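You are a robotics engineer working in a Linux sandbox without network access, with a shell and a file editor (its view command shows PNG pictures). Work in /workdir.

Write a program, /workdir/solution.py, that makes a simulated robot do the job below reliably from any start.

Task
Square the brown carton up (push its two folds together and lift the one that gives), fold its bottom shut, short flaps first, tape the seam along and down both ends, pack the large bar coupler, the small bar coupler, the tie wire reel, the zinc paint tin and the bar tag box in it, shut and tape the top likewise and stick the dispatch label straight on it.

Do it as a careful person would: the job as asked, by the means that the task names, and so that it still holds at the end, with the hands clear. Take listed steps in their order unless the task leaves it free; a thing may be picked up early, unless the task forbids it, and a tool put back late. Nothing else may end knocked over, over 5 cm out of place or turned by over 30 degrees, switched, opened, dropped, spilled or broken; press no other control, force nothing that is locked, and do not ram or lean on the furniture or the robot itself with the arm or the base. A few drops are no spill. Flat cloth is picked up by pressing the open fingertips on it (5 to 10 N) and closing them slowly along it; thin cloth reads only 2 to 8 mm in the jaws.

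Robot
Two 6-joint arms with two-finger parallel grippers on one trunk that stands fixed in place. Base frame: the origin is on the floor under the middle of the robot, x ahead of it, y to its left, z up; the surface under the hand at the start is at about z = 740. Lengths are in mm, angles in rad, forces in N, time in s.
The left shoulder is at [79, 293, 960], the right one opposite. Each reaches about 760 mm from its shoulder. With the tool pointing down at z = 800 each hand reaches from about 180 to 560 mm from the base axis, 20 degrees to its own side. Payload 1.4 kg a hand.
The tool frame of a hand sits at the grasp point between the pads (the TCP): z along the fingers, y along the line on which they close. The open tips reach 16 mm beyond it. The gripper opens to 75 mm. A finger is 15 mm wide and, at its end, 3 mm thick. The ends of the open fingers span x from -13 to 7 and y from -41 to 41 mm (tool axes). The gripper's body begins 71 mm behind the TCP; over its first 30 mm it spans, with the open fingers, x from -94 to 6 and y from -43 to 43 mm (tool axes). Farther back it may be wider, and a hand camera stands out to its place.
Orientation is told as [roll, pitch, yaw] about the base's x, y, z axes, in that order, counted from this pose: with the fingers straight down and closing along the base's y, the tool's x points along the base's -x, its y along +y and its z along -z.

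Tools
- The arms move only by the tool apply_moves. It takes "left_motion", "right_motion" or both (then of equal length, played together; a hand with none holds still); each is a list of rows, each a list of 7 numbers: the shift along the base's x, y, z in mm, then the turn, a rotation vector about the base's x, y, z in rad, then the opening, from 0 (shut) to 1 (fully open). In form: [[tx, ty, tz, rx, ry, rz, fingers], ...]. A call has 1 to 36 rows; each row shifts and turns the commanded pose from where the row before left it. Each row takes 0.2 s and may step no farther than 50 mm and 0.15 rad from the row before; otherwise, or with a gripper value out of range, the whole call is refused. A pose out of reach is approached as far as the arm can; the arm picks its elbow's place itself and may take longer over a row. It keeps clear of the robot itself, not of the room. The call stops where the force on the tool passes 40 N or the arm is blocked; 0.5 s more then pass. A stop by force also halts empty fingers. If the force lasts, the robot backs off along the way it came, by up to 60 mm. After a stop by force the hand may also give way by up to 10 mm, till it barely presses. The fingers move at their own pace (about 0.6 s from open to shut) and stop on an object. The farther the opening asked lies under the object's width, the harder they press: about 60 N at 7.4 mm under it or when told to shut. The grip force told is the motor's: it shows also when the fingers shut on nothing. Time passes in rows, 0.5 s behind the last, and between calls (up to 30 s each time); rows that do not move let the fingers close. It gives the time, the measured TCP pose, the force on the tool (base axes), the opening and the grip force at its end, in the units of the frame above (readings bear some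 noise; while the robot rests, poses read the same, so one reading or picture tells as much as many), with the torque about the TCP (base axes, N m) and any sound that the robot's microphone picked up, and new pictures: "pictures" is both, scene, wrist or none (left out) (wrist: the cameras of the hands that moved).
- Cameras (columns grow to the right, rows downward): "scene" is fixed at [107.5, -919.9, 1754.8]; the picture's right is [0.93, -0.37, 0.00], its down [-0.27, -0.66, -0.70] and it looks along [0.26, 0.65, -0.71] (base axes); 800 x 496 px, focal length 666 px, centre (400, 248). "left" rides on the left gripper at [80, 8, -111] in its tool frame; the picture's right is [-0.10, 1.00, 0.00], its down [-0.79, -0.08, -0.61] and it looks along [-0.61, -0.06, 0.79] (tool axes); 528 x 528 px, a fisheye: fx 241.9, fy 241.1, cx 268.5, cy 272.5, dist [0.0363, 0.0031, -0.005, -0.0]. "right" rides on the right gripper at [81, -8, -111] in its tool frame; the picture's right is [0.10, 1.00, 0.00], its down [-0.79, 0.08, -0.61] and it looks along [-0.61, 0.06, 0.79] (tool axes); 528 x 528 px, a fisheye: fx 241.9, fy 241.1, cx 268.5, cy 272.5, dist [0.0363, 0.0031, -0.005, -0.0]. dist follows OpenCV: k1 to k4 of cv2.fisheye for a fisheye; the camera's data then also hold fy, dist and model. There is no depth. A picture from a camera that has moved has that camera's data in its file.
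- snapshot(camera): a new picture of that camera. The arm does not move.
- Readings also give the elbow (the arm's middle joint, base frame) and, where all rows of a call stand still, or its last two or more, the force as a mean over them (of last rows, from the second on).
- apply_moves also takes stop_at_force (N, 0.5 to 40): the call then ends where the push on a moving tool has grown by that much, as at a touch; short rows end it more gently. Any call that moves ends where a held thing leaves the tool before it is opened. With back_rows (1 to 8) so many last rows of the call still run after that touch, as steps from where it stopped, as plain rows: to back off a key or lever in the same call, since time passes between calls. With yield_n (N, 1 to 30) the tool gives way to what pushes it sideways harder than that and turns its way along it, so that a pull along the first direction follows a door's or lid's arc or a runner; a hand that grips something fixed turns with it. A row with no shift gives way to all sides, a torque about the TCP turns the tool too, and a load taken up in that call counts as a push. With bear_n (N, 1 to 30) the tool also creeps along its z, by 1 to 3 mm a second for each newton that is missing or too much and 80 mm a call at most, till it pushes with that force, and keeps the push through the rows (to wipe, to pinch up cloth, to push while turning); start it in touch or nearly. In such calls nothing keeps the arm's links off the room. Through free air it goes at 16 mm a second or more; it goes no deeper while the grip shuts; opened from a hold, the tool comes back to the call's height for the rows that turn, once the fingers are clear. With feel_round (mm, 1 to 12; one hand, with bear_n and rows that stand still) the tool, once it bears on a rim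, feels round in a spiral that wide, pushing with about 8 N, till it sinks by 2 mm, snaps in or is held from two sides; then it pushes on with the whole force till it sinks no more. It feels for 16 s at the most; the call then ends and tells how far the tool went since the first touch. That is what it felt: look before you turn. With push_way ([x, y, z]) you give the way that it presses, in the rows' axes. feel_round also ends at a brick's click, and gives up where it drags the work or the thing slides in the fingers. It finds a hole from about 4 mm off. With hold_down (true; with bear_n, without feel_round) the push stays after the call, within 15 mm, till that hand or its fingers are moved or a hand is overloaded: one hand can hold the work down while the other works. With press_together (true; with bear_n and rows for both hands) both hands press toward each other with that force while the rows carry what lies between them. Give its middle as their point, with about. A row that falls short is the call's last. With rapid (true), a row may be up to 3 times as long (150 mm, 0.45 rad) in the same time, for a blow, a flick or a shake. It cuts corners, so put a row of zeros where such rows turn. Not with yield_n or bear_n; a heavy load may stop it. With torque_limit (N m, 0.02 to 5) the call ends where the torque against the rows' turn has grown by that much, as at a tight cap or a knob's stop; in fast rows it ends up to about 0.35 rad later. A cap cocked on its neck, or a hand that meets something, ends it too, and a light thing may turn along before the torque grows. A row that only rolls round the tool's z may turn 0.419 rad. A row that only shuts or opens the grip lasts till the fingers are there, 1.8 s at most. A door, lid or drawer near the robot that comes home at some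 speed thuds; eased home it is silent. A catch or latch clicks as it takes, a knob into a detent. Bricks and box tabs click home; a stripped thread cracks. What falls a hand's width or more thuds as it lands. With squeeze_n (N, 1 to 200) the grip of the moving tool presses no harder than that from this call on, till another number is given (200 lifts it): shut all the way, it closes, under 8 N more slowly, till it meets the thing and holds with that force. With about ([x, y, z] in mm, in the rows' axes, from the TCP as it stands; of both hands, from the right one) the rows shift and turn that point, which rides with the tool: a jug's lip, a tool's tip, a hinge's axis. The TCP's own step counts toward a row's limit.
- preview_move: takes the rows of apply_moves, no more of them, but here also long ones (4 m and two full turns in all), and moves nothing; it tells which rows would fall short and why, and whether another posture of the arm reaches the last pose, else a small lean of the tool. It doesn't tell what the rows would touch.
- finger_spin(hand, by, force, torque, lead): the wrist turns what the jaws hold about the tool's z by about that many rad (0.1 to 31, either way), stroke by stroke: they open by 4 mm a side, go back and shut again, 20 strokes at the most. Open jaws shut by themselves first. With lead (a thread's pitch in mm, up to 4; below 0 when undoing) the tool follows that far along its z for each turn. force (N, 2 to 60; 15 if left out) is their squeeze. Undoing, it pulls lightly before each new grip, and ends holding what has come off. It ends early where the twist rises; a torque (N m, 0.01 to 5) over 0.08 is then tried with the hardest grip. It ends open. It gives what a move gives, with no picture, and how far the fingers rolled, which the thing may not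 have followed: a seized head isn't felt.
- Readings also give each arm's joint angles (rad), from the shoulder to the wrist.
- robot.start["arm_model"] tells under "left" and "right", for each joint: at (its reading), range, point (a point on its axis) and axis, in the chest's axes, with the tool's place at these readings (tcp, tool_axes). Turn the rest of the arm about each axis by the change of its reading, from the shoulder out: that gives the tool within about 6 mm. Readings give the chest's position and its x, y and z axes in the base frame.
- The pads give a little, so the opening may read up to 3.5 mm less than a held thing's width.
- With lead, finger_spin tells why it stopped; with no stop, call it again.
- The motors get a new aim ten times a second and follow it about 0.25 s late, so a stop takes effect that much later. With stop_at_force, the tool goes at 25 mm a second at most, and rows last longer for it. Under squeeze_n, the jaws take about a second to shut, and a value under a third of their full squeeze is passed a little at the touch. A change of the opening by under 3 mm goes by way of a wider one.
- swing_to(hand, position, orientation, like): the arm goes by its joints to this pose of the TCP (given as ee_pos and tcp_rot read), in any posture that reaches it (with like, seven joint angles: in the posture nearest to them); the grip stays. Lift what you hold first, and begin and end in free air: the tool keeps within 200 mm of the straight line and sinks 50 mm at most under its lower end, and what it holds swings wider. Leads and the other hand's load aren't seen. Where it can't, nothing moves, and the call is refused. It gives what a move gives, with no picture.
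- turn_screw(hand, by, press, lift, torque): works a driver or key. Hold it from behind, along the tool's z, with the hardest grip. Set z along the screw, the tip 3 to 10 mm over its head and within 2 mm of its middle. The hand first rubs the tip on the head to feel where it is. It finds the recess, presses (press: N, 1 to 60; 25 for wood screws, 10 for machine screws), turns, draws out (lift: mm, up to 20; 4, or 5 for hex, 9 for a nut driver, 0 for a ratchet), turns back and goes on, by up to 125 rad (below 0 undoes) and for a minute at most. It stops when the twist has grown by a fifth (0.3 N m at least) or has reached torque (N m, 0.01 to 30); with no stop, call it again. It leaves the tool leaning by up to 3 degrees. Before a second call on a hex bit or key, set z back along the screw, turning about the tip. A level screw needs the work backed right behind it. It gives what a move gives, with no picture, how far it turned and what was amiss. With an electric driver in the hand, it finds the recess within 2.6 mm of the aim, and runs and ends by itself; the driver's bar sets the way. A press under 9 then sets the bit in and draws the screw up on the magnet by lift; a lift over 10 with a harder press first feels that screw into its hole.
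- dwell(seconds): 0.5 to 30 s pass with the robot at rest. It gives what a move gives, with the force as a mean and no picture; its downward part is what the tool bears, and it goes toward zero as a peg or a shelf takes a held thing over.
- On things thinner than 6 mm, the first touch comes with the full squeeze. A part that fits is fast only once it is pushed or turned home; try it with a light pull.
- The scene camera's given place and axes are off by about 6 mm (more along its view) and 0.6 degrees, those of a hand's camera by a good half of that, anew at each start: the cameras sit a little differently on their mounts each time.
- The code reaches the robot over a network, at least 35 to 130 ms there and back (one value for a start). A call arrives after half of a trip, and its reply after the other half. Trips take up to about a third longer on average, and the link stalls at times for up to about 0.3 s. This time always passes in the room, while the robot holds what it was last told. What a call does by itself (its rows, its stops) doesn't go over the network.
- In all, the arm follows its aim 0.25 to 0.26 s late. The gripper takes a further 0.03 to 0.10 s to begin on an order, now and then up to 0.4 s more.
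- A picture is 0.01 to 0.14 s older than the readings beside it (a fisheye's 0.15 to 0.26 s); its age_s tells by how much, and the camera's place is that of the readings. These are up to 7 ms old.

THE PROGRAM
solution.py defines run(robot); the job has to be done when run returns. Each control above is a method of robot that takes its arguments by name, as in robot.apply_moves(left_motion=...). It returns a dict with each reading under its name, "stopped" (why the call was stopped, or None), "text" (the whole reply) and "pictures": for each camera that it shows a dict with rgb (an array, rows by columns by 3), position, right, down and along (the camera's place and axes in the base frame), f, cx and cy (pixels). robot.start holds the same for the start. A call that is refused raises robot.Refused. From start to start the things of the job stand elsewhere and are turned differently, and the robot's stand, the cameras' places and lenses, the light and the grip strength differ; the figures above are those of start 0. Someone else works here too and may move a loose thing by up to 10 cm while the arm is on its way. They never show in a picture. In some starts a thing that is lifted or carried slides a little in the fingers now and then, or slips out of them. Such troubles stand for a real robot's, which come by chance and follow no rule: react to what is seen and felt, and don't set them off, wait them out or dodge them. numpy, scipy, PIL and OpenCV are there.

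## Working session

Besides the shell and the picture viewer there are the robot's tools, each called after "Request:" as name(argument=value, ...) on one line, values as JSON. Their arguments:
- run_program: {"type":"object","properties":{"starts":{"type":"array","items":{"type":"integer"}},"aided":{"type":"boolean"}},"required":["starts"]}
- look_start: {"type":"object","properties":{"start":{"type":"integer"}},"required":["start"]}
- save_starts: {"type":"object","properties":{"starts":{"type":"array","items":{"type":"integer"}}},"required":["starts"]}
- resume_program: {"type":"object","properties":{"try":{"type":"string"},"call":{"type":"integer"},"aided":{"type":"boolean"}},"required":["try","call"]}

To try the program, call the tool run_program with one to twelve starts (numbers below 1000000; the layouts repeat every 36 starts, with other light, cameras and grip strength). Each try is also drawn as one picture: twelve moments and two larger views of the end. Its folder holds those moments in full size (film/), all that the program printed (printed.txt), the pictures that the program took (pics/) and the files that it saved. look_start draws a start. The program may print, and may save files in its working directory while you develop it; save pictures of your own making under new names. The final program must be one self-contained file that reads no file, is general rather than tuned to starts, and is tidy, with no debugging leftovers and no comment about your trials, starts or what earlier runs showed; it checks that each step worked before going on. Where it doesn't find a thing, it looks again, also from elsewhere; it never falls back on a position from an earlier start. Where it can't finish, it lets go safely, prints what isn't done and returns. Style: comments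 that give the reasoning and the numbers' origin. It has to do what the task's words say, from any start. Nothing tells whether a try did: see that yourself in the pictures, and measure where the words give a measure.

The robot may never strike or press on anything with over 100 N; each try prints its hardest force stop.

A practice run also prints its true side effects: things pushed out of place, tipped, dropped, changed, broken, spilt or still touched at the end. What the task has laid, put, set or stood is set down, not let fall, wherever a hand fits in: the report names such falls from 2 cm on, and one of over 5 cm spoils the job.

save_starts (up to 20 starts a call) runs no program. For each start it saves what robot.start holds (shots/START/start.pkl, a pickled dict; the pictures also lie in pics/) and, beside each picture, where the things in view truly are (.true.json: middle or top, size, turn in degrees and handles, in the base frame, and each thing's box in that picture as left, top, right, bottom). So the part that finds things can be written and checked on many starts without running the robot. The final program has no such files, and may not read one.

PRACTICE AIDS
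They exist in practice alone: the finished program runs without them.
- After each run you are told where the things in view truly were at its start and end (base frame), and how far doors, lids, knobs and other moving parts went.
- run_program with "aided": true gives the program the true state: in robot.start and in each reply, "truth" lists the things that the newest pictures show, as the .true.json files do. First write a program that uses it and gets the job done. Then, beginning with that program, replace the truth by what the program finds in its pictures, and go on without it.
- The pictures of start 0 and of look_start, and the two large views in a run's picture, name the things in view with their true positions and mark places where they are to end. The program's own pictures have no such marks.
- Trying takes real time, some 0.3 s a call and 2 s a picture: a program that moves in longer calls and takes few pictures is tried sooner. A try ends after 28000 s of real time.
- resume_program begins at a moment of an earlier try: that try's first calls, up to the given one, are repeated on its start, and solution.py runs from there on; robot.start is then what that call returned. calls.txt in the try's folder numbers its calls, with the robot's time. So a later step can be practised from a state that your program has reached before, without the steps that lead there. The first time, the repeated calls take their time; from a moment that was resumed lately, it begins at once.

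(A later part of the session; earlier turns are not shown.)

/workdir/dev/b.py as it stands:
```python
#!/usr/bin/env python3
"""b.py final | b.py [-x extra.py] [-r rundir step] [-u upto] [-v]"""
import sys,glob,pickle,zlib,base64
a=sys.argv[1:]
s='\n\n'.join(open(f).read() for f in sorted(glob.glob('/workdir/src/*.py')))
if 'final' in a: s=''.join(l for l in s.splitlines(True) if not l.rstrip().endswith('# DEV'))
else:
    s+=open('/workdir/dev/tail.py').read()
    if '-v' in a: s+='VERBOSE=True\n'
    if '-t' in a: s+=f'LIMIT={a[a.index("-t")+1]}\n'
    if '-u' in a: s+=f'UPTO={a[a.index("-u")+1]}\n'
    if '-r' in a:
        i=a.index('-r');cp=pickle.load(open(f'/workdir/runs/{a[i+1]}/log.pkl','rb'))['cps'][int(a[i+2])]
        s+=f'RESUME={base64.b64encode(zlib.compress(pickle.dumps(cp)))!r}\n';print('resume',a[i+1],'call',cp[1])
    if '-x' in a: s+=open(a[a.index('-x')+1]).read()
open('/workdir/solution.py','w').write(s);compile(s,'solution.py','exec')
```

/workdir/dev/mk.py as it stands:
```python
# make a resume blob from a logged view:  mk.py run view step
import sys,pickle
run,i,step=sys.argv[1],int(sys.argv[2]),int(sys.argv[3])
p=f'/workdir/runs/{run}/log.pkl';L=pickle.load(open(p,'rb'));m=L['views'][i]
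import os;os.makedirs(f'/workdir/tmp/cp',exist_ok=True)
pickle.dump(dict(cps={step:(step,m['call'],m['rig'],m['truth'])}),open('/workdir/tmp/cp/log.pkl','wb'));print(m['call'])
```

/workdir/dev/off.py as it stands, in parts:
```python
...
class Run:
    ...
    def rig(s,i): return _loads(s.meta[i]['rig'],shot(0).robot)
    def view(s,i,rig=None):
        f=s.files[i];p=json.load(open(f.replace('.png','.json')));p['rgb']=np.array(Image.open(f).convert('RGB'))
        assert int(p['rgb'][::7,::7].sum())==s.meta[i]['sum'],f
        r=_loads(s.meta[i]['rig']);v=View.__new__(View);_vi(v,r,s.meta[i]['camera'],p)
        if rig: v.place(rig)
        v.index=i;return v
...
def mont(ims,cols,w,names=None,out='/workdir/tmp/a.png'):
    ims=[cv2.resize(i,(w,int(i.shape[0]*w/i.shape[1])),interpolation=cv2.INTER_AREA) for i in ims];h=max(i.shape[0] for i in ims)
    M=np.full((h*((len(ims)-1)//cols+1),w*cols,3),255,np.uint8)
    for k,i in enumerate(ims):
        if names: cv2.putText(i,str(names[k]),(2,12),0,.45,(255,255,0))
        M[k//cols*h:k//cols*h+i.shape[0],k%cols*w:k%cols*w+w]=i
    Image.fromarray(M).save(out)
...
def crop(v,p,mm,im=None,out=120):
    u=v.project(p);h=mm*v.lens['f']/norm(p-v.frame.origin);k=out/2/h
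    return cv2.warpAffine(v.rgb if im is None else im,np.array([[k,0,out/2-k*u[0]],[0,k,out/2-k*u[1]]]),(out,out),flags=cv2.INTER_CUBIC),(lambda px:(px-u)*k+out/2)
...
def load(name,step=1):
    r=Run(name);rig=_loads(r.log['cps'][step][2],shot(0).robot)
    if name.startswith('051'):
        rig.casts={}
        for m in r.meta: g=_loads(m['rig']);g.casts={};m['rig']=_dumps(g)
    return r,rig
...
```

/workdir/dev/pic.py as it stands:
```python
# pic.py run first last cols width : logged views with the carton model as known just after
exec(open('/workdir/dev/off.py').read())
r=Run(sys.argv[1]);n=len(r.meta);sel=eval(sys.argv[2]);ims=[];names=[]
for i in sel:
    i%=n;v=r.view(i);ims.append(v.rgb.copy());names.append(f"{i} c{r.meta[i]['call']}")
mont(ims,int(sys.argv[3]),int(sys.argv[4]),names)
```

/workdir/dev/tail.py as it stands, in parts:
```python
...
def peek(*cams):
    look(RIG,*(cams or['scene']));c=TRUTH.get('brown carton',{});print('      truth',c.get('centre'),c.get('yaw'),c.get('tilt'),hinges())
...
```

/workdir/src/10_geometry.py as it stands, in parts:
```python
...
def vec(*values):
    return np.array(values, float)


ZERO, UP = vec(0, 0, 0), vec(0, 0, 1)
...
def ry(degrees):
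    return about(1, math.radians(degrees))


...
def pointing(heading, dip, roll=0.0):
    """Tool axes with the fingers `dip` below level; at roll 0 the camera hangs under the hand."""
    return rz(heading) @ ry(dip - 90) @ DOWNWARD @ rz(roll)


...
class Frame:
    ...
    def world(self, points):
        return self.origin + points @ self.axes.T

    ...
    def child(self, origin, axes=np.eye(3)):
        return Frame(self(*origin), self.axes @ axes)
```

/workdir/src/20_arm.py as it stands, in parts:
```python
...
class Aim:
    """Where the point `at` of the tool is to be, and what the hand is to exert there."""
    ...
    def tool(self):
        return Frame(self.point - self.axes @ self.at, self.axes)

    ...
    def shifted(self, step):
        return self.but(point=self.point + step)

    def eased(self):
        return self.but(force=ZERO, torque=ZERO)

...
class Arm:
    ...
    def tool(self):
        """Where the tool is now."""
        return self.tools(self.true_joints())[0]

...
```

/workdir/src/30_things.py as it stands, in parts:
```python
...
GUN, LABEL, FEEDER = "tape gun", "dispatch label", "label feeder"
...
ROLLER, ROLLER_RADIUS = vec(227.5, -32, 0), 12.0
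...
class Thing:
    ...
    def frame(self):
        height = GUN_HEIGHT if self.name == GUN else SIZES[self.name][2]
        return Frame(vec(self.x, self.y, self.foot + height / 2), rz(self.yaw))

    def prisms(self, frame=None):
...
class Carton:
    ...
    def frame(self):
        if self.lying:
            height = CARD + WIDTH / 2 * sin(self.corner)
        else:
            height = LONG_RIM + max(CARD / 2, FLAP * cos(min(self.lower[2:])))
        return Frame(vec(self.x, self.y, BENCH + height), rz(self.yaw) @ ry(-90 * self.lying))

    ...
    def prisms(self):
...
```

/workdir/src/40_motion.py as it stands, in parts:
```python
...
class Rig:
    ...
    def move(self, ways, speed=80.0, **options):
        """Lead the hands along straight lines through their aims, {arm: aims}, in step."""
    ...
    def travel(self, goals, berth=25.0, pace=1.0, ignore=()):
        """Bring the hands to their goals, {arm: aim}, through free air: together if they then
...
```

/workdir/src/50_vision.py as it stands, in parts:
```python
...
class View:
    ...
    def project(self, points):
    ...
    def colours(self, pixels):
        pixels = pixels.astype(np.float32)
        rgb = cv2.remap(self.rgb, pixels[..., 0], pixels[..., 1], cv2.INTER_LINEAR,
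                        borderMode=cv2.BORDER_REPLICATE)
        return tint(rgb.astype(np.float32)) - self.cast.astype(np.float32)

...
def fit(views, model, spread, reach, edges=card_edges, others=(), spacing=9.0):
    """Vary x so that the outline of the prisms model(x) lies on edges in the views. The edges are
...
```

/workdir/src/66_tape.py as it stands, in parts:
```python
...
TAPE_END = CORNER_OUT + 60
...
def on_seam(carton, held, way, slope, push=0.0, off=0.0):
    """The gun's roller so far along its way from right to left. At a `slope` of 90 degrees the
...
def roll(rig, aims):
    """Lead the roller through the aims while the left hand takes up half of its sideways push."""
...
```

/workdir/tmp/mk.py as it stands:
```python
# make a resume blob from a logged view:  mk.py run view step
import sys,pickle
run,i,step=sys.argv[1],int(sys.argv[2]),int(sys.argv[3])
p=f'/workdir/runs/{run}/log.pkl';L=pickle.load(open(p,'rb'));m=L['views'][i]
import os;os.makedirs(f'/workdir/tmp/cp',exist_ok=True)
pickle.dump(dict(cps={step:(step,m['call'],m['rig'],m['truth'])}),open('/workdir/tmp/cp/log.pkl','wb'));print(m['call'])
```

Request:
resume_program(try="058_start2", call=103, aided=true)

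```text
start 2: the program ran to its end; ended at 261 s after 50 calls; force stops 0; side effects: wk gun is still touched; picture: runs/063_start2/film.png
truly, at the start (base frame, mm): brown carton middle [410.0, -145.0, 742.0], turned -90.0 degrees; large bar coupler middle [311.0, 214.0, 756.0], turned -173.0 degrees; brown carton inside top [365.0, -145.0, 828.0], turned -90.0 degrees; small bar coupler middle [423.0, 61.0, 753.0], turned 125.0 degrees; tie wire reel middle [285.0, 31.0, 755.0], turned -175.0 degrees; zinc paint tin middle [405.0, 250.0, 760.0], turned 73.0 degrees; bar tag box middle [418.0, 147.0, 755.0], turned -172.0 degrees; dispatch label middle [555.0, 70.0, 815.0], turned -90.0 degrees; brown carton left bottom flap middle [320.0, -110.0, 749.0], turned to 0.0 degrees (shut 90.0, open 0.0); brown carton front bottom flap middle [316.0, -145.0, 742.0], turned to 0.0 degrees (shut 90.0, open 0.0); brown carton left wall middle [410.0, -110.0, 749.0], turned to 2.0 degrees (shut 90.0, open 0.0); brown carton left top flap middle [500.0, -110.0, 749.0], turned to 0.0 degrees (shut 90.0, open 0.0); brown carton back bottom flap middle [316.0, -315.0, 752.0], turned to 0.0 degrees (shut 90.0, open 0.0); brown carton front top flap middle [504.0, -145.0, 742.0], turned to 0.0 degrees (shut 90.0, open 0.0); brown carton back wall middle [410.0, -315.0, 752.0], turned to 178.0 degrees (shut 90.0, open 0.0); brown carton back top flap middle [504.0, -315.0, 752.0], turned to 0.0 degrees (shut 90.0, open 0.0)
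truly, at the end (base frame, mm): brown carton middle [329.0, -152.0, 876.0], turned -89.0 degrees; brown carton inside top [416.0, -151.0, 921.0], turned -89.0 degrees; tie wire reel middle [285.0, 31.0, 755.0], turned -175.0 degrees; zinc paint tin middle [405.0, 250.0, 760.0], turned 73.0 degrees; bar tag box middle [418.0, 147.0, 755.0], turned -172.0 degrees; dispatch label middle [555.0, 70.0, 815.0], turned -90.0 degrees; red tape gun middle [426.0, -416.0, 1024.0], turned 93.0 degrees; brown carton left bottom flap middle [413.0, -75.0, 923.0], turned to 90.2 degrees (shut 90.0, open 0.0); brown carton front bottom flap middle [372.0, -152.0, 927.0], turned to 90.3 degrees (shut 90.0, open 0.0); brown carton back bottom flap middle [460.0, -156.0, 927.0], turned to 90.2 degrees (shut 90.0, open 0.0); brown carton left wall middle [413.0, -32.0, 876.0], turned to 87.7 degrees (shut 90.0, open 0.0); brown carton right bottom flap middle [419.0, -232.0, 923.0], turned to 90.4 degrees (shut 90.0, open 0.0); brown carton back wall middle [503.0, -155.0, 876.0], turned to 92.3 degrees (shut 90.0, open 0.0); brown carton right wall middle [419.0, -276.0, 876.0], turned to 87.7 degrees (shut 90.0, open 0.0); brown carton left top flap middle [413.0, -32.0, 787.0], turned to 0.0 degrees (shut 90.0, open 0.0); brown carton front top flap middle [330.0, -152.0, 783.0], turned to 1.3 degrees (shut 90.0, open 0.0)
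truly, parts that move: brown carton left bottom flap turns from 90 (shut) to 0 (open) degrees: 0 at the start, 0 to 90.2 on the way, 90.2 at the end; brown carton front bottom flap turns from 90 (shut) to 0 (open) degrees: 0 at the start, 0 to 90.3 on the way, 90.3 at the end; brown carton left wall turns from 90 (shut) to 0 (open) degrees: 2 at the start, 2 to 87.8 on the way, 87.7 at the end; brown carton left top flap turns from 90 (shut) to 0 (open) degrees: 0 at the start, 0 to 0 on the way, 0 at the end; brown carton back bottom flap turns from 90 (shut) to 0 (open) degrees: 0 at the start, 0 to 90.3 on the way, 90.2 at the end; brown carton front top flap turns from 90 (shut) to 0 (open) degrees: 0 at the start, 0 to 1.3 on the way, 1.3 at the end; brown carton back wall turns from 90 (shut) to 0 (open) degrees: 178 at the start, 92.2 to 178 on the way, 92.3 at the end; brown carton back top flap turns from 90 (shut) to 0 (open) degrees: 0 at the start, 0 to 0 on the way, 0 at the end
```

```bash
cd /workdir && dev/o | sed -n '/steady/,$p' | cut -c1-120
```

```text
  steady (0, 40, -40, 65, -60)
 122 roll r at 416,-285,862 lag -3,3,-1 0,0,-0 F -2,-4,-4 gap 21.8
 122 roll l at 412,-128,932 lag -4,-5,-2 -1,1,-1 F 2,0,15 gap 38.1
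      truth [329.0, -153.0, 876.0] -89.0 90 bbf=90 fbf=90 lbf=90 rbf=90 btf=0? ftf=1? ltf=0 rtf=-0? bw=92 lw=88 rw=88
   ** 124  {'heard': 'rip, rip'}
 124 roll r at 417,-286,917 lag -2,2,-1 0,0,-0 F -0,-4,-5 gap 21.8
 124 roll l at 412,-128,932 lag -4,-5,-2 -1,0,-1 F -1,0,16 gap 38.1
      truth [329.0, -152.0, 876.0] -89.0 90 bbf=90 fbf=90 lbf=90 rbf=90 btf=0? ftf=1? ltf=0 rtf=-0? bw=92 lw=88 rw=88
   ** 126  {'heard': 'rip'}
 126 roll r at 416,-259,941 lag -3,6,1 1,0,1 F -1,-1,1 gap 21.8
 126 roll l at 414,-125,931 lag -3,-3,-3 -0,1,-0 F -0,0,15 gap 38.1
      truth [329.0, -152.0, 876.0] -89.0 90 bbf=90 fbf=90 lbf=90 rbf=90 btf=0? ftf=1? ltf=0 rtf=-0? bw=92 lw=88 rw=88
   ** 128  {'heard': 'rip'}
 128 roll r at 417,-210,941 lag -1,2,0 0,-0,0 F -1,-1,1 gap 21.8
 128 roll l at 414,-125,931 lag -3,-3,-3 -0,1,-0 F -1,-0,17 gap 38.1
      truth [329.0, -152.0, 876.0] -89.0 90 bbf=90 fbf=90 lbf=90 rbf=90 btf=0? ftf=1? ltf=0 rtf=-0? bw=92 lw=88 rw=88?
 130 tape l at 414,-124,990 lag -3,-2,-4 -0,1,-0 F -2,3,-2 gap 38.1
   ** 131  {'heard': 'rip'}
   ** 132  {'heard': 'rip, rip, rip, rip'}
 132 tape r at 416,-53,940 lag 0,2,-1 0,0,1 F 0,-1,2 gap 21.8
      truth [330.0, -152.0, 876.0] -89.0 90 bbf=90 fbf=90 lbf=90 rbf=90 btf=0? ftf=1? ltf=0 rtf=-0? bw=92 lw=88 rw=88
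 135 tape l at 413,-112,928 lag -3,1,-4 0,1,0 F 1,-1,16 gap 0.0
   ** 136  {'heard': 'rip'}
 136 roll r at 415,-39,940 lag -1,1,-1 0,-0,1 F -0,-2,1 gap 21.8
 136 roll l at 413,-112,928 lag -3,1,-4 1,1,0 F -0,1,15 gap 0.0
      truth [329.0, -152.0, 876.0] -89.0 90 bbf=90 fbf=90 lbf=90 rbf=90 btf=0? ftf=1? ltf=0 rtf=-0? bw=92 lw=88 rw=88
   ** 138  {'heard': 'rip'}
 138 roll r at 412,-22,913 lag -3,-5,-5 1,-0,-1 F -0,3,-4 gap 21.8
 138 roll l at 415,-110,928 lag -2,3,-4 1,1,1 F -0,-1,14 gap 0.0
      truth [329.0, -152.0, 876.0] -89.0 90 bbf=90 fbf=90 lbf=90 rbf=90 btf=0? ftf=1? ltf=0 rtf=-0? bw=92 lw=88 rw=88
   ** 140  {'heard': 'rip'}
 140 roll r at 412,-21,859 lag -3,-4,-4 -0,0,-1 F 0,4,-5 gap 21.8
 140 roll l at 415,-110,928 lag -2,3,-4 1,1,1 F 0,-0,14 gap 0.0
      truth [329.0, -152.0, 876.0] -89.0 90 bbf=90 fbf=90 lbf=90 rbf=90 btf=0? ftf=1? ltf=0 rtf=-0? bw=92 lw=88 rw=88
 142 roll r at 413,32,888 lag -2,-1,0 0,-0,0 F -1,-4,-3 gap 21.8
 142 roll l at 413,-112,928 lag -3,1,-4 0,1,0 F 0,-1,15 gap 0.0
      truth [329.0, -152.0, 876.0] -89.0 90 bbf=90 fbf=90 lbf=90 rbf=90 btf=0? ftf=1? ltf=0 rtf=-0? bw=92 lw=88 rw=88
 144 tape l at 416,-113,965 lag -0,-1,3 -0,-0,0 F -1,2,-2 gap 0.0
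      truth [329.0, -152.0, 876.0] -89.0 90 bbf=90 fbf=90 lbf=90 rbf=90 btf=0? ftf=1 ltf=0 rtf=-0? bw=92 lw=88 rw=88
   ** 148  {'heard': 'snap'}
      truth [329.0, -152.0, 876.0] -89.0 90 bbf=90 fbf=90 lbf=90 rbf=90 btf=0? ftf=1 ltf=0 rtf=-0? bw=92 lw=88 rw=88
      truth [329.0, -152.0, 876.0] -89.0 90 bbf=90 fbf=90 lbf=90 rbf=90 btf=0? ftf=1 ltf=0 rtf=-0? bw=92 lw=88 rw=88
      truth [329.0, -152.0, 876.0] -89.0 90 bbf=90 fbf=90 lbf=90 rbf=90 btf=0? ftf=1 ltf=0 rtf=-0? bw=92 lw=88 rw=88
== 5 END call 153 t 260.9 pics 21 cpu 6 wall 145
08:10
```

```bash
cd /workdir && python3 dev/pic.py 063_start2 "[-5,-3,-2,-1]" 4 400; grep -n -i -B2 -A6 "snap'" runs/0[0-4]*/printed.txt | cut -c1-170 | head -50
```

```text
(no output)
```

View /workdir/tmp/a.png

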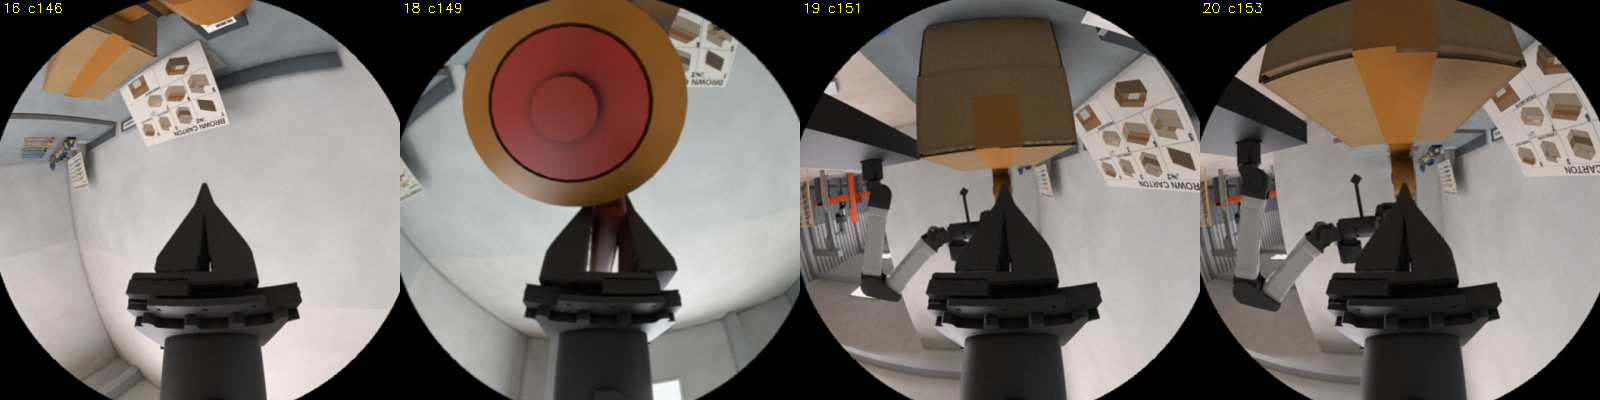

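```bash
cd /workdir && cat > tmp/t.py <<'E'
exec(open('/workdir/dev/off.py').read())
r=Run('063_start2');c=r.rig(19).carton
ims=[crop(r.view(16),c.frame(0,130,20),110,out=400)[0],crop(r.view(17),c.frame(0,130,20),130,out=400)[0],crop(r.view(19),c.frame(0,123,20),70,out=400)[0],crop(r.view(20),c.frame(0,123,50),50,out=400)[0]]
mont(ims,4,400)
E
python3 tmp/t.py; grep -l "snap'" runs/*/*.txt | head; 
```

```text
runs/045_start4/out.txt
runs/063_start2/out.txt
```

View /workdir/tmp/a.png

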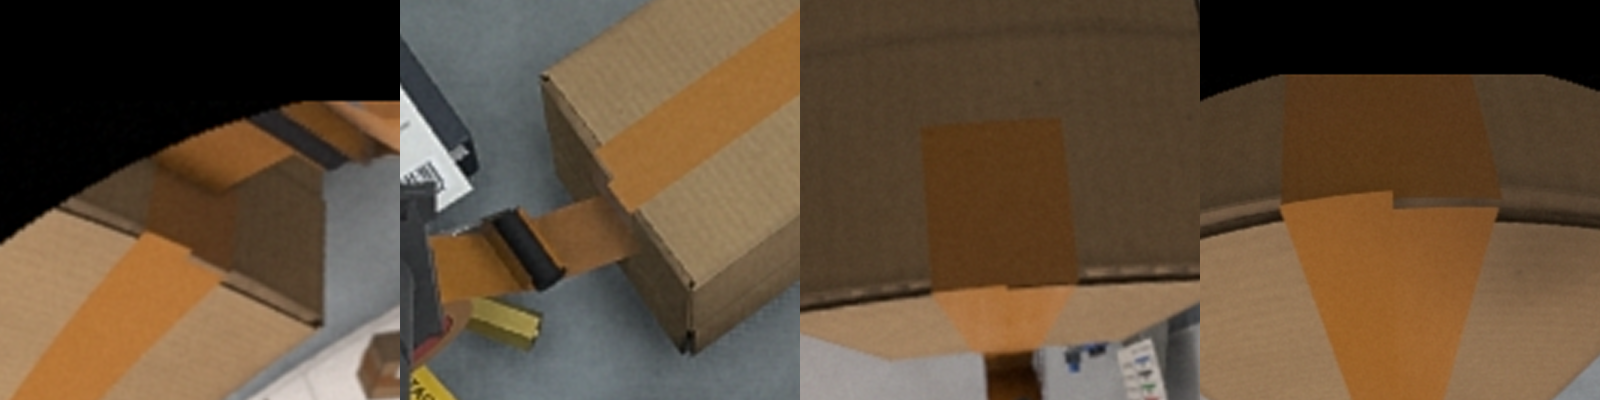

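```bash
cd /workdir && grep -n -B12 -A3 "snap'" runs/045_start4/out.txt | cut -c1-170 | head -40; cat > tmp/t.py <<'E'
exec(open('/workdir/dev/off.py').read())
r=Run('063_start2');g=r.rig(0).things[GUN];v=r.view(0)
im,f=crop(v,g.frame(200,0,15),90,out=600)
for x in range(160,261,20):
  for y in range(-60,61,20):
    u=f(v.project(g.frame(x,y,26)));cv2.circle(im,(int(u[0]),int(u[1])),2 if (x,y)!=(220,0) else 4,(255,0,255),-1)
r=Run('061_start2');v=r.view(12);rig=r.rig(12);R=rig.right;G=R.tool.child(R.load.frame.origin,R.load.frame.axes)
mont([im,crop(v,G(*ROLLER),70,out=600)[0]],2,600)
E
python3 tmp/t.py
```

```text
1:   ** None {'heard': 'snap'}
2-155  r tip 476,-132,1175 e -0,-1,-2 0,0,0 F -2,-1,-5 gap 21.9
3-     roller -1,-30,68 T [0.26, -0.05, 0.05] lF 0,1,8
4-      carton [363.0, -165.0, 876.0] -86.0 90 bbf=90 fbf=90 lbf=96 rbf=96 btf=2 ftf=-0? ltf=0 rtf=-0? bw=91.1 lw=88.9 rw=88.8?
```

View /workdir/tmp/a.png

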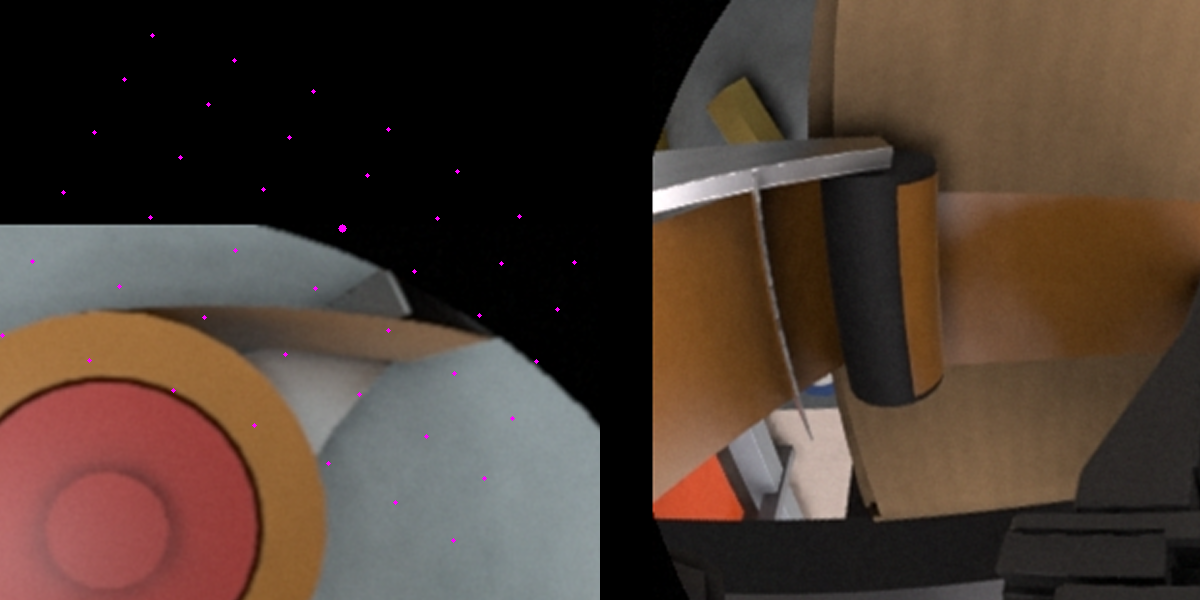

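```bash
cd /workdir && python3 - <<'E'
import pickle
L=pickle.load(open('runs/063_start2/log.pkl','rb'));print([(i,m['call']) for i,m in enumerate(L['views'])][12:17])
E
python3 dev/mk.py 063_start2 14 4
cat > tmp/x.py <<'E'
def HOOK(rig,i):
    L,R=rig.arms;c=rig.carton;h=R.load.frame
    roll(rig,[on_seam(c,h,TAPE_END,7,0,1)])
    rig.move({L:[L.aim.eased(),L.aim.eased().shifted(30*UP)]})
    rig.travel({L: Aim(vec(480, 60, 1150), pointing(-30, 50))}, berth=12)
    for s in (15,22,30,38,46,55,65):
        rig.move({R:[on_seam(c,h,TAPE_END,s,0,2+max(s-22,0)*0.45)]},40);print(s);peek('left')
        if 'snap' in rig.heard[-1]: break
    peek('scene')
    raise RuntimeError('end')
E
python3 dev/b.py -v -r ../tmp/cp 4 -x tmp/x.py
```

```text
[(12, 137), (13, 139), (14, 141), (15, 143), (16, 146)]
141
resume ../tmp/cp call 141
```

Request:
resume_program(try="063_start2", call=141, aided=true)

```text
start 2: the program ran to its end; ended at 255 s after 19 calls; force stops 0; side effects: wk gun is still touched; picture: runs/064_start2/film.png
truly, at the start (base frame, mm): brown carton middle [410.0, -145.0, 742.0], turned -90.0 degrees; large bar coupler middle [311.0, 214.0, 756.0], turned -173.0 degrees; brown carton inside top [365.0, -145.0, 828.0], turned -90.0 degrees; small bar coupler middle [423.0, 61.0, 753.0], turned 125.0 degrees; tie wire reel middle [285.0, 31.0, 755.0], turned -175.0 degrees; zinc paint tin middle [405.0, 250.0, 760.0], turned 73.0 degrees; bar tag box middle [418.0, 147.0, 755.0], turned -172.0 degrees; dispatch label middle [555.0, 70.0, 815.0], turned -90.0 degrees; brown carton left bottom flap middle [320.0, -110.0, 749.0], turned to 0.0 degrees (shut 90.0, open 0.0); brown carton front bottom flap middle [316.0, -145.0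, 742.0], turned to 0.0 degrees (shut 90.0, open 0.0); brown carton left wall middle [410.0, -110.0, 749.0], turned to 2.0 degrees (shut 90.0, open 0.0); brown carton left top flap middle [500.0, -110.0, 749.0], turned to 0.0 degrees (shut 90.0, open 0.0); brown carton back bottom flap middle [316.0, -315.0, 752.0], turned to 0.0 degrees (shut 90.0, open 0.0); brown carton front top flap middle [504.0, -145.0, 742.0], turned to 0.0 degrees (shut 90.0, open 0.0); brown carton back wall middle [410.0, -315.0, 752.0], turned to 178.0 degrees (shut 90.0, open 0.0); brown carton back top flap middle [504.0, -315.0, 752.0], turned to 0.0 degrees (shut 90.0, open 0.0)
truly, at the end (base frame, mm): brown carton middle [329.0, -152.0, 876.0], turned -89.0 degrees; brown carton inside top [416.0, -151.0, 921.0], turned -89.0 degrees; small bar coupler middle [423.0, 61.0, 753.0], turned 125.0 degrees; tie wire reel middle [285.0, 31.0, 755.0], turned -175.0 degrees; zinc paint tin middle [405.0, 250.0, 760.0], turned 73.0 degrees; bar tag box middle [418.0, 147.0, 755.0], turned -172.0 degrees; dispatch label middle [555.0, 70.0, 815.0], turned -90.0 degrees; red tape gun middle [419.0, 23.0, 1009.0], turned -90.0 degrees; brown carton left bottom flap middle [413.0, -75.0, 923.0], turned to 90.2 degrees (shut 90.0, open 0.0); brown carton left wall middle [413.0, -32.0, 876.0], turned to 87.7 degrees (shut 90.0, open 0.0); brown carton front bottom flap middle [372.0, -152.0, 927.0], turned to 90.3 degrees (shut 90.0, open 0.0); brown carton back bottom flap middle [460.0, -156.0, 927.0], turned to 90.2 degrees (shut 90.0, open 0.0); brown carton left top flap middle [413.0, -32.0, 787.0], turned to 0.0 degrees (shut 90.0, open 0.0); brown carton back wall middle [503.0, -155.0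, 876.0], turned to 92.3 degrees (shut 90.0, open 0.0); label feeder middle [581.0, 70.0, 777.0], turned -90.0 degrees; brown carton right bottom flap middle [419.0, -232.0, 923.0], turned to 90.4 degrees (shut 90.0, open 0.0)
truly, parts that move: brown carton left bottom flap turns from 90 (shut) to 0 (open) degrees: 0 at the start, 0 to 90.2 on the way, 90.2 at the end; brown carton front bottom flap turns from 90 (shut) to 0 (open) degrees: 0 at the start, 0 to 90.3 on the way, 90.3 at the end; brown carton left wall turns from 90 (shut) to 0 (open) degrees: 2 at the start, 2 to 87.8 on the way, 87.7 at the end; brown carton left top flap turns from 90 (shut) to 0 (open) degrees: 0 at the start, 0 to 0 on the way, 0 at the end; brown carton back bottom flap turns from 90 (shut) to 0 (open) degrees: 0 at the start, 0 to 90.3 on the way, 90.2 at the end; brown carton front top flap turns from 90 (shut) to 0 (open) degrees: 0 at the start, 0 to 1.2 on the way, 1.2 at the end; brown carton back wall turns from 90 (shut) to 0 (open) degrees: 178 at the start, 92.2 to 178 on the way, 92.3 at the end; brown carton back top flap turns from 90 (shut) to 0 (open) degrees: 0 at the start, 0 to 0 on the way, 0 at the end
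```

```bash
cd /workdir && dev/o | cut -c1-100; python3 dev/pic.py 064_start2 "[-4,-3,-2,-1]" 4 400
```

```text
# 064_start2
== 4 tape call 141 t 239.5 pics 0 cpu 1 wall 0
 142 roll r at 415,-18,860 lag -1,-2,-3 -1,0,0 F 1,0,-5 gap 21.8
 142 roll l at 413,-112,928 lag -4,0,-4 0,1,0 F 1,0,15 gap 0.0
      truth [329.0, -152.0, 876.0] -89.0 90 bbf=90 fbf=90 lbf=90 rbf=90 btf=0? ftf=1? ltf=0 rtf=-0? 
 144 HOOK l at 417,-113,966 lag 0,-0,4 -1,-0,0 F -1,2,-1 gap 0.0
 146 HOOK r at 415,-16,861 lag -1,-1,-2 -1,0,0 F 2,3,-5 gap 21.8
15
      truth [329.0, -152.0, 876.0] -89.0 90 bbf=90 fbf=90 lbf=90 rbf=90 btf=0? ftf=1? ltf=0 rtf=-0? 
 148 HOOK r at 415,-17,861 lag -1,-2,-2 -1,-0,-0 F 1,1,-5 gap 21.8
22
      truth [329.0, -152.0, 876.0] -89.0 90 bbf=90 fbf=90 lbf=90 rbf=90? btf=0? ftf=1? ltf=0 rtf=-0?
 150 HOOK r at 414,-13,861 lag -2,-2,-2 -0,0,-0 F 1,3,-5 gap 21.8
30
      truth [329.0, -152.0, 876.0] -89.0 90 bbf=90 fbf=90 lbf=90 rbf=90? btf=0? ftf=1? ltf=0 rtf=-0?
 152 HOOK r at 415,-9,860 lag -0,-1,-2 -0,0,-0 F 0,0,-4 gap 21.8
38
      truth [329.0, -152.0, 876.0] -89.0 90 bbf=90 fbf=90 lbf=90 rbf=90? btf=0? ftf=1? ltf=0 rtf=-0?
 154 HOOK r at 414,-7,861 lag -2,-3,-2 -0,0,-0 F 0,2,-4 gap 21.8
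46
      truth [329.0, -152.0, 876.0] -89.0 90 bbf=90 fbf=90 lbf=90 rbf=90? btf=0? ftf=1? ltf=0 rtf=-0?
 156 HOOK r at 415,-2,862 lag -1,-2,-1 -0,0,-0 F 0,2,-5 gap 21.8
55
      truth [329.0, -152.0, 876.0] -89.0 90 bbf=90 fbf=90 lbf=90 rbf=90? btf=0? ftf=1? ltf=0 rtf=-0?
 158 HOOK r at 414,4,862 lag -1,0,-1 0,0,-0 F 0,1,-4 gap 21.8
65
      truth [329.0, -152.0, 876.0] -89.0 90 bbf=90 fbf=90 lbf=90 rbf=90? btf=0? ftf=1? ltf=0 rtf=-0?
      truth [329.0, -152.0, 876.0] -89.0 90 bbf=90 fbf=90 lbf=90 rbf=90 btf=0? ftf=1? ltf=0 rtf=-0? 
Traceback (most recent call last):
  File "solution.py", line 2073, in run
    if HOOK: HOOK(rig,i)
             ~~~~^^^^^^^
  File "solution.py", line 2091, in HOOK
    raise RuntimeError('end')
RuntimeError: end
08:13
```

View /workdir/tmp/a.png

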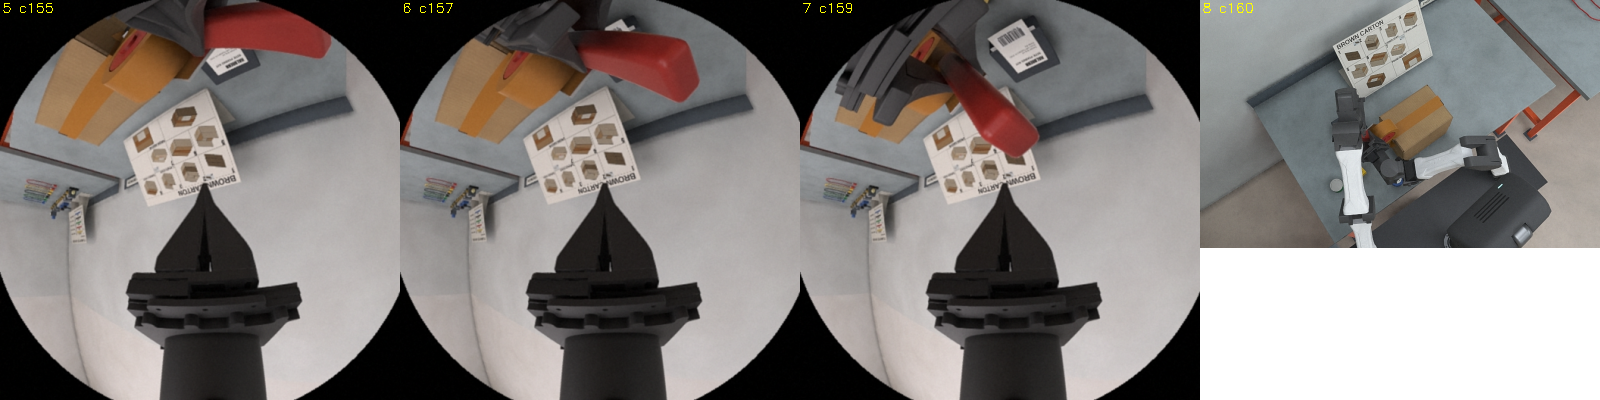

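```bash
cd /workdir && python3 dev/mk.py 064_start2 8 4
cat > tmp/x.py <<'E'
def HOOK(rig,i):
    L,R=rig.arms;c=rig.carton;h=R.load.frame
    for w,s,o in [(10,60,21),(20,55,20),(30,50,18),(40,45,18),(20,30,40),(0,20,50)]+[(0,20,o) for o in range(55,140,7)]:
        rig.move({R:[on_seam(c,h,TAPE_END+w,s,0,o)]},40);print(w,s,o)
        if 'snap' in rig.heard[-1]: break
    peek('scene')
    raise RuntimeError('end')
E
python3 dev/b.py -v -r ../tmp/cp 4 -x tmp/x.py
```

```text
160
resume ../tmp/cp call 160
```

Request:
resume_program(try="064_start2", call=160, aided=true)

```text
start 2: the program ran to its end; ended at 267 s after 13 calls; force stops 0; side effects: wk gun is still touched; picture: runs/065_start2/film.png
truly, at the start (base frame, mm): brown carton middle [410.0, -145.0, 742.0], turned -90.0 degrees; large bar coupler middle [311.0, 214.0, 756.0], turned -173.0 degrees; brown carton inside top [365.0, -145.0, 828.0], turned -90.0 degrees; small bar coupler middle [423.0, 61.0, 753.0], turned 125.0 degrees; tie wire reel middle [285.0, 31.0, 755.0], turned -175.0 degrees; zinc paint tin middle [405.0, 250.0, 760.0], turned 73.0 degrees; bar tag box middle [418.0, 147.0, 755.0], turned -172.0 degrees; dispatch label middle [555.0, 70.0, 815.0], turned -90.0 degrees; brown carton left bottom flap middle [320.0, -110.0, 749.0], turned to 0.0 degrees (shut 90.0, open 0.0); brown carton front bottom flap middle [316.0, -145.0, 742.0], turned to 0.0 degrees (shut 90.0, open 0.0); brown carton left wall middle [410.0, -110.0, 749.0], turned to 2.0 degrees (shut 90.0, open 0.0); brown carton left top flap middle [500.0, -110.0, 749.0], turned to 0.0 degrees (shut 90.0, open 0.0); brown carton back bottom flap middle [316.0, -315.0, 752.0], turned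 to 0.0 degrees (shut 90.0, open 0.0); brown carton front top flap middle [504.0, -145.0, 742.0], turned to 0.0 degrees (shut 90.0, open 0.0); brown carton back wall middle [410.0, -315.0, 752.0], turned to 178.0 degrees (shut 90.0, open 0.0); brown carton back top flap middle [504.0, -315.0, 752.0], turned to 0.0 degrees (shut 90.0, open 0.0)
truly, at the end (base frame, mm): brown carton middle [329.0, -152.0, 876.0], turned -89.0 degrees; large bar coupler middle [311.0, 214.0, 756.0], turned -173.0 degrees; brown carton inside top [416.0, -151.0, 921.0], turned -89.0 degrees; small bar coupler middle [423.0, 61.0, 753.0], turned 125.0 degrees; tie wire reel middle [285.0, 31.0, 755.0], turned -175.0 degrees; zinc paint tin middle [405.0, 250.0, 760.0], turned 73.0 degrees; bar tag box middle [418.0, 147.0, 755.0], turned -172.0 degrees; dispatch label middle [555.0, 70.0, 815.0], turned -90.0 degrees; red tape gun middle [417.0, 188.0, 957.0], turned -90.0 degrees; brown carton left wall middle [413.0, -32.0, 876.0], turned to 87.7 degrees (shut 90.0, open 0.0); brown carton left bottom flap middle [413.0, -75.0, 923.0], turned to 90.2 degrees (shut 90.0, open 0.0); label feeder middle [581.0, 70.0, 777.0], turned -90.0 degrees; brown carton left top flap middle [413.0, -32.0, 787.0], turned to 0.0 degrees (shut 90.0, open 0.0); brown carton back bottom flap middle [460.0, -156.0, 927.0], turned to 90.2 degrees (shut 90.0, open 0.0); brown carton front bottom flap middle [372.0, -152.0, 927.0], turned to 90.3 degrees (shut 90.0, open 0.0); brown carton back wall middle [503.0, -155.0, 876.0], turned to 92.3 degrees (shut 90.0, open 0.0)
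truly, parts that move: brown carton left bottom flap turns from 90 (shut) to 0 (open) degrees: 0 at the start, 0 to 90.2 on the way, 90.2 at the end; brown carton front bottom flap turns from 90 (shut) to 0 (open) degrees: 0 at the start, 0 to 90.3 on the way, 90.3 at the end; brown carton left wall turns from 90 (shut) to 0 (open) degrees: 2 at the start, 2 to 87.8 on the way, 87.7 at the end; brown carton left top flap turns from 90 (shut) to 0 (open) degrees: 0 at the start, 0 to 0 on the way, 0 at the end; brown carton back bottom flap turns from 90 (shut) to 0 (open) degrees: 0 at the start, 0 to 90.2 on the way, 90.2 at the end; brown carton front top flap turns from 90 (shut) to 0 (open) degrees: 0 at the start, 0 to 0 on the way, 0 at the end; brown carton back wall turns from 90 (shut) to 0 (open) degrees: 178 at the start, 92.3 to 178 on the way, 92.3 at the end; brown carton back top flap turns from 90 (shut) to 0 (open) degrees: 0 at the start, 0 to 0 on the way, 0 at the end
```

```bash
cd /workdir && dev/o | cut -c1-100 | head -30
```

```text
# 065_start2
== 4 tape call 160 t 255.0 pics 0 cpu 1 wall 0
 161 HOOK r at 413,5,854 lag -2,1,2 0,-0,0 F 0,1,-3 gap 21.8
10 60 21
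 162 HOOK r at 414,3,843 lag -2,0,0 0,0,-0 F -1,-2,-4 gap 21.8
20 55 20
 163 HOOK r at 413,2,833 lag -3,1,0 0,0,0 F -1,-1,-4 gap 21.8
30 50 18
 164 HOOK r at 413,1,821 lag -2,-0,-1 -0,-0,0 F -0,-4,-4 gap 21.8
40 45 18
 165 HOOK r at 413,23,843 lag -3,0,0 0,-0,-0 F -0,-4,-4 gap 21.8
20 30 40
 166 HOOK r at 413,32,864 lag -2,-1,2 0,-0,0 F 0,-1,-3 gap 21.8
0 20 50
 167 HOOK r at 414,37,865 lag -2,-1,2 0,-0,0 F -0,-2,-3 gap 21.8
0 20 55
 168 HOOK r at 413,44,863 lag -2,-1,1 0,-0,0 F 0,-2,-3 gap 21.8
0 20 62
 169 HOOK r at 413,51,863 lag -1,-1,0 0,-0,0 F -1,-2,-4 gap 21.8
0 20 69
 170 HOOK r at 414,58,864 lag -1,-1,1 0,-0,0 F -2,-3,-4 gap 21.8
0 20 76
 171 HOOK r at 414,66,863 lag -1,-0,0 0,-0,0 F -0,-3,-4 gap 21.8
0 20 83
   ** 172  {'heard': 'snap'}
 172 HOOK r at 413,72,864 lag -2,-1,1 -0,0,-0 F -1,-3,-4 gap 21.8
0 20 90
      truth [329.0, -152.0, 876.0] -89.0 90 bbf=90 fbf=90 lbf=90 rbf=90? btf=0? ftf=1? ltf=0 rtf=-0?
Traceback (most recent call last):
  File "solution.py", line 2073, in run
```

```bash
cd /workdir && cat src/55_calibrate.py
```

```text
# ---------------------------------------------------------------------------------------------
# Calibrating on the flat carton
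# ---------------------------------------------------------------------------------------------

SCENE_SPREAD = vec(6, 6, 10, 0.01, 0.01, 0.01)  # the task gives 6 mm and 0.6 degrees
VIEW_SCATTER = vec(0.7, 0.7, 0.7, 0.003, 0.003, 0.003)  # play in the joints, blur of the edges
WORKPLACE = ((0, -900), (950, 550))  # all that the arms can reach, and a little more


@dataclass(frozen=True)
class Sighting:
    """The carton's frame in the frame of one view's camera, and weights for its errors."""
    view: View
    frame: Frame
    weights: np.ndarray


def spot_flat_carton(views):
    """The flat carton, to a centimetre or so: a card-coloured rectangle of its size."""
    outline = patch(10, 2 * (LONG_RIM + FLAP), LENGTH + WIDTH)
    score, x, y, yaw = Plan(views, *WORKPLACE, 6).match([(outline, "card")], range(-90, 90, 3))
    return Carton(x, y, yaw) if score > 0.45 else None


def sight(rig, view, reach):
    """Fit the carton to one view in all six degrees of freedom."""
    frame, prisms = rig.carton.frame, rig.carton.prisms()

    def moved(x):
        new = frame.child(x[:3], rotation(x[3:]))
        return [replace(prism, frame=new.child(frame.local(prism.frame.origin),
                                               frame.axes.T @ prism.frame.axes))
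                for prism in prisms]
    result = fit([view], moved, [reach] * 3 + [reach / 600] * 3, reach)
    if result.support < 0.6 or result.count < 40:
        return None
    found = frame.child(result.x[:3], rotation(result.x[3:]))
    # Neighbouring points of an edge err alike, so six of them count as one.
    loose = np.diag([1e-4] * 3 + [1.0] * 3)
    scatter = np.linalg.inv(result.information + loose) * 1.5 + np.diag(VIEW_SCATTER ** 2)
    return Sighting(view, Frame(view.frame.local(found.origin), view.frame.axes.T @ found.axes),
                    np.linalg.cholesky(np.linalg.inv(scatter)).T)


def adjust(rig, sightings):
    """Find the faults of arms and cameras with which all sightings put the carton in one place.
    It returns the sightings that then fit within three times their expected scatter."""
    if not sightings:
        return []
    carton, n = rig.carton, len(FAULT_SPREAD)
    groups = [[s for s in sightings if s.view.camera == camera]
              for camera in ("left", "right", "scene")]

    def placed(x):
        return replace(carton, x=carton.x + x[-3], y=carton.y + x[-2], yaw=carton.yaw + x[-1])

    def residuals(x):
        cameras = []
        for i, arm in enumerate(rig.arms):
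            if groups[i]:
                cameras += hand_cameras(arm, [s.view for s in groups[i]],
                                        USUAL_FAULTS + x[i * n:i * n + n])
        cameras += [s.view.given.child(x[-9:-6], rotation(x[-6:-3])) for s in groups[2]]
        frame, ordered = placed(x).frame, sum(groups, [])
        found = [camera.child(s.frame.origin, s.frame.axes) for camera, s in zip(cameras, ordered)]
        errors = np.c_[frame.local(np.array([f.origin for f in found])),
                       turn_between(frame.axes, np.array([f.axes for f in found])) @ frame.axes]
        return np.concatenate([s.weights @ error for s, error in zip(ordered, errors)])

    x = np.r_[rig.left.faults - USUAL_FAULTS, rig.right.faults - USUAL_FAULTS,
              rig.scene_faults, ZERO]
    for scale in (8, 2.5):
        x, _ = robust_step(residuals, x, np.r_[FAULT_SPREAD, FAULT_SPREAD, SCENE_SPREAD,
                                               50, 50, 10], scale)
    rig.left.faults, rig.right.faults = USUAL_FAULTS + x[:n], USUAL_FAULTS + x[n:2 * n]
    rig.scene_faults = x[-9:-3]
    misfit = np.sqrt((residuals(x).reshape(-1, 6) ** 2).mean(1))
    rig.note(placed(x))
    return list(itertools.compress(sum(groups, []), misfit < 3))


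def vantages(rig, arm, target, berth, aside=0):
    """Random aims, with their joint angles, from which the hand's camera sees the target. Given
    `aside`, they lie so far to the arm's own side of it, which keeps the two arms apart."""
    draw, aims = rig.random.uniform, []
    for _ in range(1500):
        axes = pointing(-arm.side * draw(-50, 100), draw(15, 90), draw(-150, 150))
        near = target + vec(draw(-100, 100), arm.side * draw(aside - 110, 170), draw(0, 100))
        aim = Aim(near - draw(110, 300) * axes[:, 2], axes, arm.aim.gap if arm.load else 0)
        # The fingers hide what lies far to their side of the camera's view.
        sight_line = unit(aim.tool.local(target) - HAND_BODY[-1, :3])
        if (abs(sight_line[1]) < 0.5 and -0.3 < sight_line[0] < 0.15
                and (not aside or arm.side * (aim.point - target)[1] > aside)):
            aims.append(aim)
    q, spare = arm.solve(aims)
    good = np.flatnonzero(spare > 0.2)
    good = good[rig.gauge(arm, beside=not aside)(q[good], 0) > berth] if len(good) else good
    if not len(good):
        raise Setback(f"the {arm.name} camera cannot get a view")
    return [aims[i] for i in good], q[good]


def tour(rig, arm, count, berth):
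    """Views of the carton with joint angles as unlike as can be: only then can the offsets of the
    six joints be told apart."""
    aims, q = vantages(rig, arm, rig.carton.frame.origin, berth, aside=110)
    here, weights = arm.true_joints()[0], vec(2, 2, 1.5, 1, 1.2, 0.5)
    chosen, ordered = [], []
    for _ in range(count):
        chosen.append(norm((q[:, None] - np.vstack([here, *q[chosen]])) * weights).min(1).argmax())
    while chosen:  # always on to the nearest one
        chosen.sort(key=lambda i: -np.abs(q[i] - here).max())
        here = q[chosen[-1]]
        ordered.append(aims[chosen.pop()])
    return ordered


def calibrate(rig, views):
    """Calibrate on the flat carton. It adds to `views` those that it takes."""
    # Until the things are found, keep above the tallest of them everywhere, and away from the
    # instruction board, which stands a hand's width behind the carton.
    rig.fixtures = [block("things", Frame(BENCH * UP, np.eye(3)), (3e3, 3e3, 2 * SIZES[FEEDER][2]))]
    rig.things = {}
    carton = spot_flat_carton(views)
    if carton is None:
        rig.travel({arm: vantages(rig, arm, vec(400, 0, BENCH), 80, 110)[0][0] for arm in rig.arms})
        raise Setback("no flat carton is to be seen")
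    rig.fixtures.append(block("board", rig.note(carton).ground.child((370, 0, 150)), (240, 520, 320)))
    sightings = []
    for count, berth, reach in ((4, 50, 45), (6, 20, 20)):  # the second round can go nearer
        new = []
        for aims in zip(*[tour(rig, arm, count, berth) for arm in rig.arms]):
            rig.travel(dict(zip(rig.arms, aims)), berth)
            new += look(rig, "left", "right")
        new += look(rig, "scene")
        views += new
        sightings += filter(None, (sight(rig, view, reach) for view in new))
        good = [sighting.view for sighting in adjust(rig, sightings)]
        for arm in rig.arms:  # this fails, too, if someone has moved the carton meanwhile
            fits = [view in good for view in new if view.camera == arm.name]
            if np.mean(fits) < 0.6 or not any(view in good for view in new[-3:-1]):
                raise Setback("the views of the carton do not agree")
    for view in views:
        view.place(rig)
```

```bash
cd /workdir && cat > tmp/t.py <<'E'
exec(open('/workdir/dev/off.py').read())
r=Run('063_start2');c=r.rig(19).carton
np.set_printoptions(precision=2)
for i,(y,z) in [(19,(124,20)),(19,(124,0)),(19,(124,-25)),(20,(60,53)),(20,(-60,53)),(17,(0,53)),(17,(-100,53)),(16,(0,53))]:
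    v=r.view(i);p=c.frame.world(np.array([(x,y,z) for x in range(-48,49,8)],float));print(i,y,z,v.colours(v.project(p)[None])[0,:,0])
r=Run('063_start2')
for i,m in enumerate(r.meta):
    if m['camera']=='right' and r.rig(i).right.load:
        rig=r.rig(i);v=r.view(i);R=rig.right;h=R.load.frame
        def mv(x): return Frame(h.origin+vec(x[0],0,x[1]),h.axes) if len(x)==2 else Frame(ry(x[2])@h.origin+vec(x[0],0,x[1]),ry(x[2])@h.axes)
        for sp in ((6,4),(6,4,3)):
            f=fit([v],lambda x:Thing(GUN,0,0,0).prisms(R.tool.child(mv(x).origin,mv(x).axes))[1:2],sp,10,spacing=6);print(i,f.x,f.support,f.count,np.sqrt(np.diag(np.linalg.inv(f.information))))
E
python3 tmp/t.py
```

```text
19 124 20 [0.5  0.52 0.54 0.99 1.02 1.01 1.03 0.99 1.03 0.67 0.5  0.53 0.52]
19 124 0 [0.52 0.54 0.52 0.99 1.09 1.07 1.11 1.05 1.02 0.63 0.51 0.52 0.48]
19 124 -25 [0.5  0.53 0.5  0.48 0.48 0.54 0.5  0.51 0.49 0.49 0.46 0.49 0.49]
20 60 53 [0.47 0.46 0.47 1.01 1.14 1.14 1.09 1.04 1.   0.48 0.49 0.47 0.48]
20 -60 53 [0.44 0.46 0.46 0.65 1.02 1.06 1.13 1.11 1.08 0.61 0.47 0.47 0.47]
17 0 53 [0.48 0.47 0.49 0.88 0.96 0.99 0.99 1.01 0.99 0.53 0.47 0.47 0.48]
17 -100 53 [0.45 0.47 0.47 0.82 1.01 1.07 1.04 1.03 1.01 0.59 0.48 0.48 0.47]
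16 0 53 [0.47 0.47 0.45 0.51 1.04 1.07 1.04 1.06 1.   0.9  0.48 0.48 0.47]
1 [-2.11 -1.1 ] 0.9318181818181818 44 [0.5  0.46]
1 [-2.1  -1.06  0.07] 0.9318181818181818 44 [0.55 4.02 3.21]
2 [-1.92 -0.75] 0.9302325581395349 43 [0.51 0.51]
2 [-1.9  -0.31  0.48] 0.9302325581395349 43 [0.54 4.71 3.89]
5 [-1.52 -0.42] 0.8181818181818182 44 [0.51 0.42]
5 [-1.51 -0.84 -0.35] 0.8181818181818182 44 [0.54 3.78 2.9 ]
18 [-2.01 -0.38] 0.8409090909090909 44 [0.47 0.38]
18 [-2.01 -0.4  -0.01] 0.8409090909090909 44 [0.51 3.55 2.71]
```

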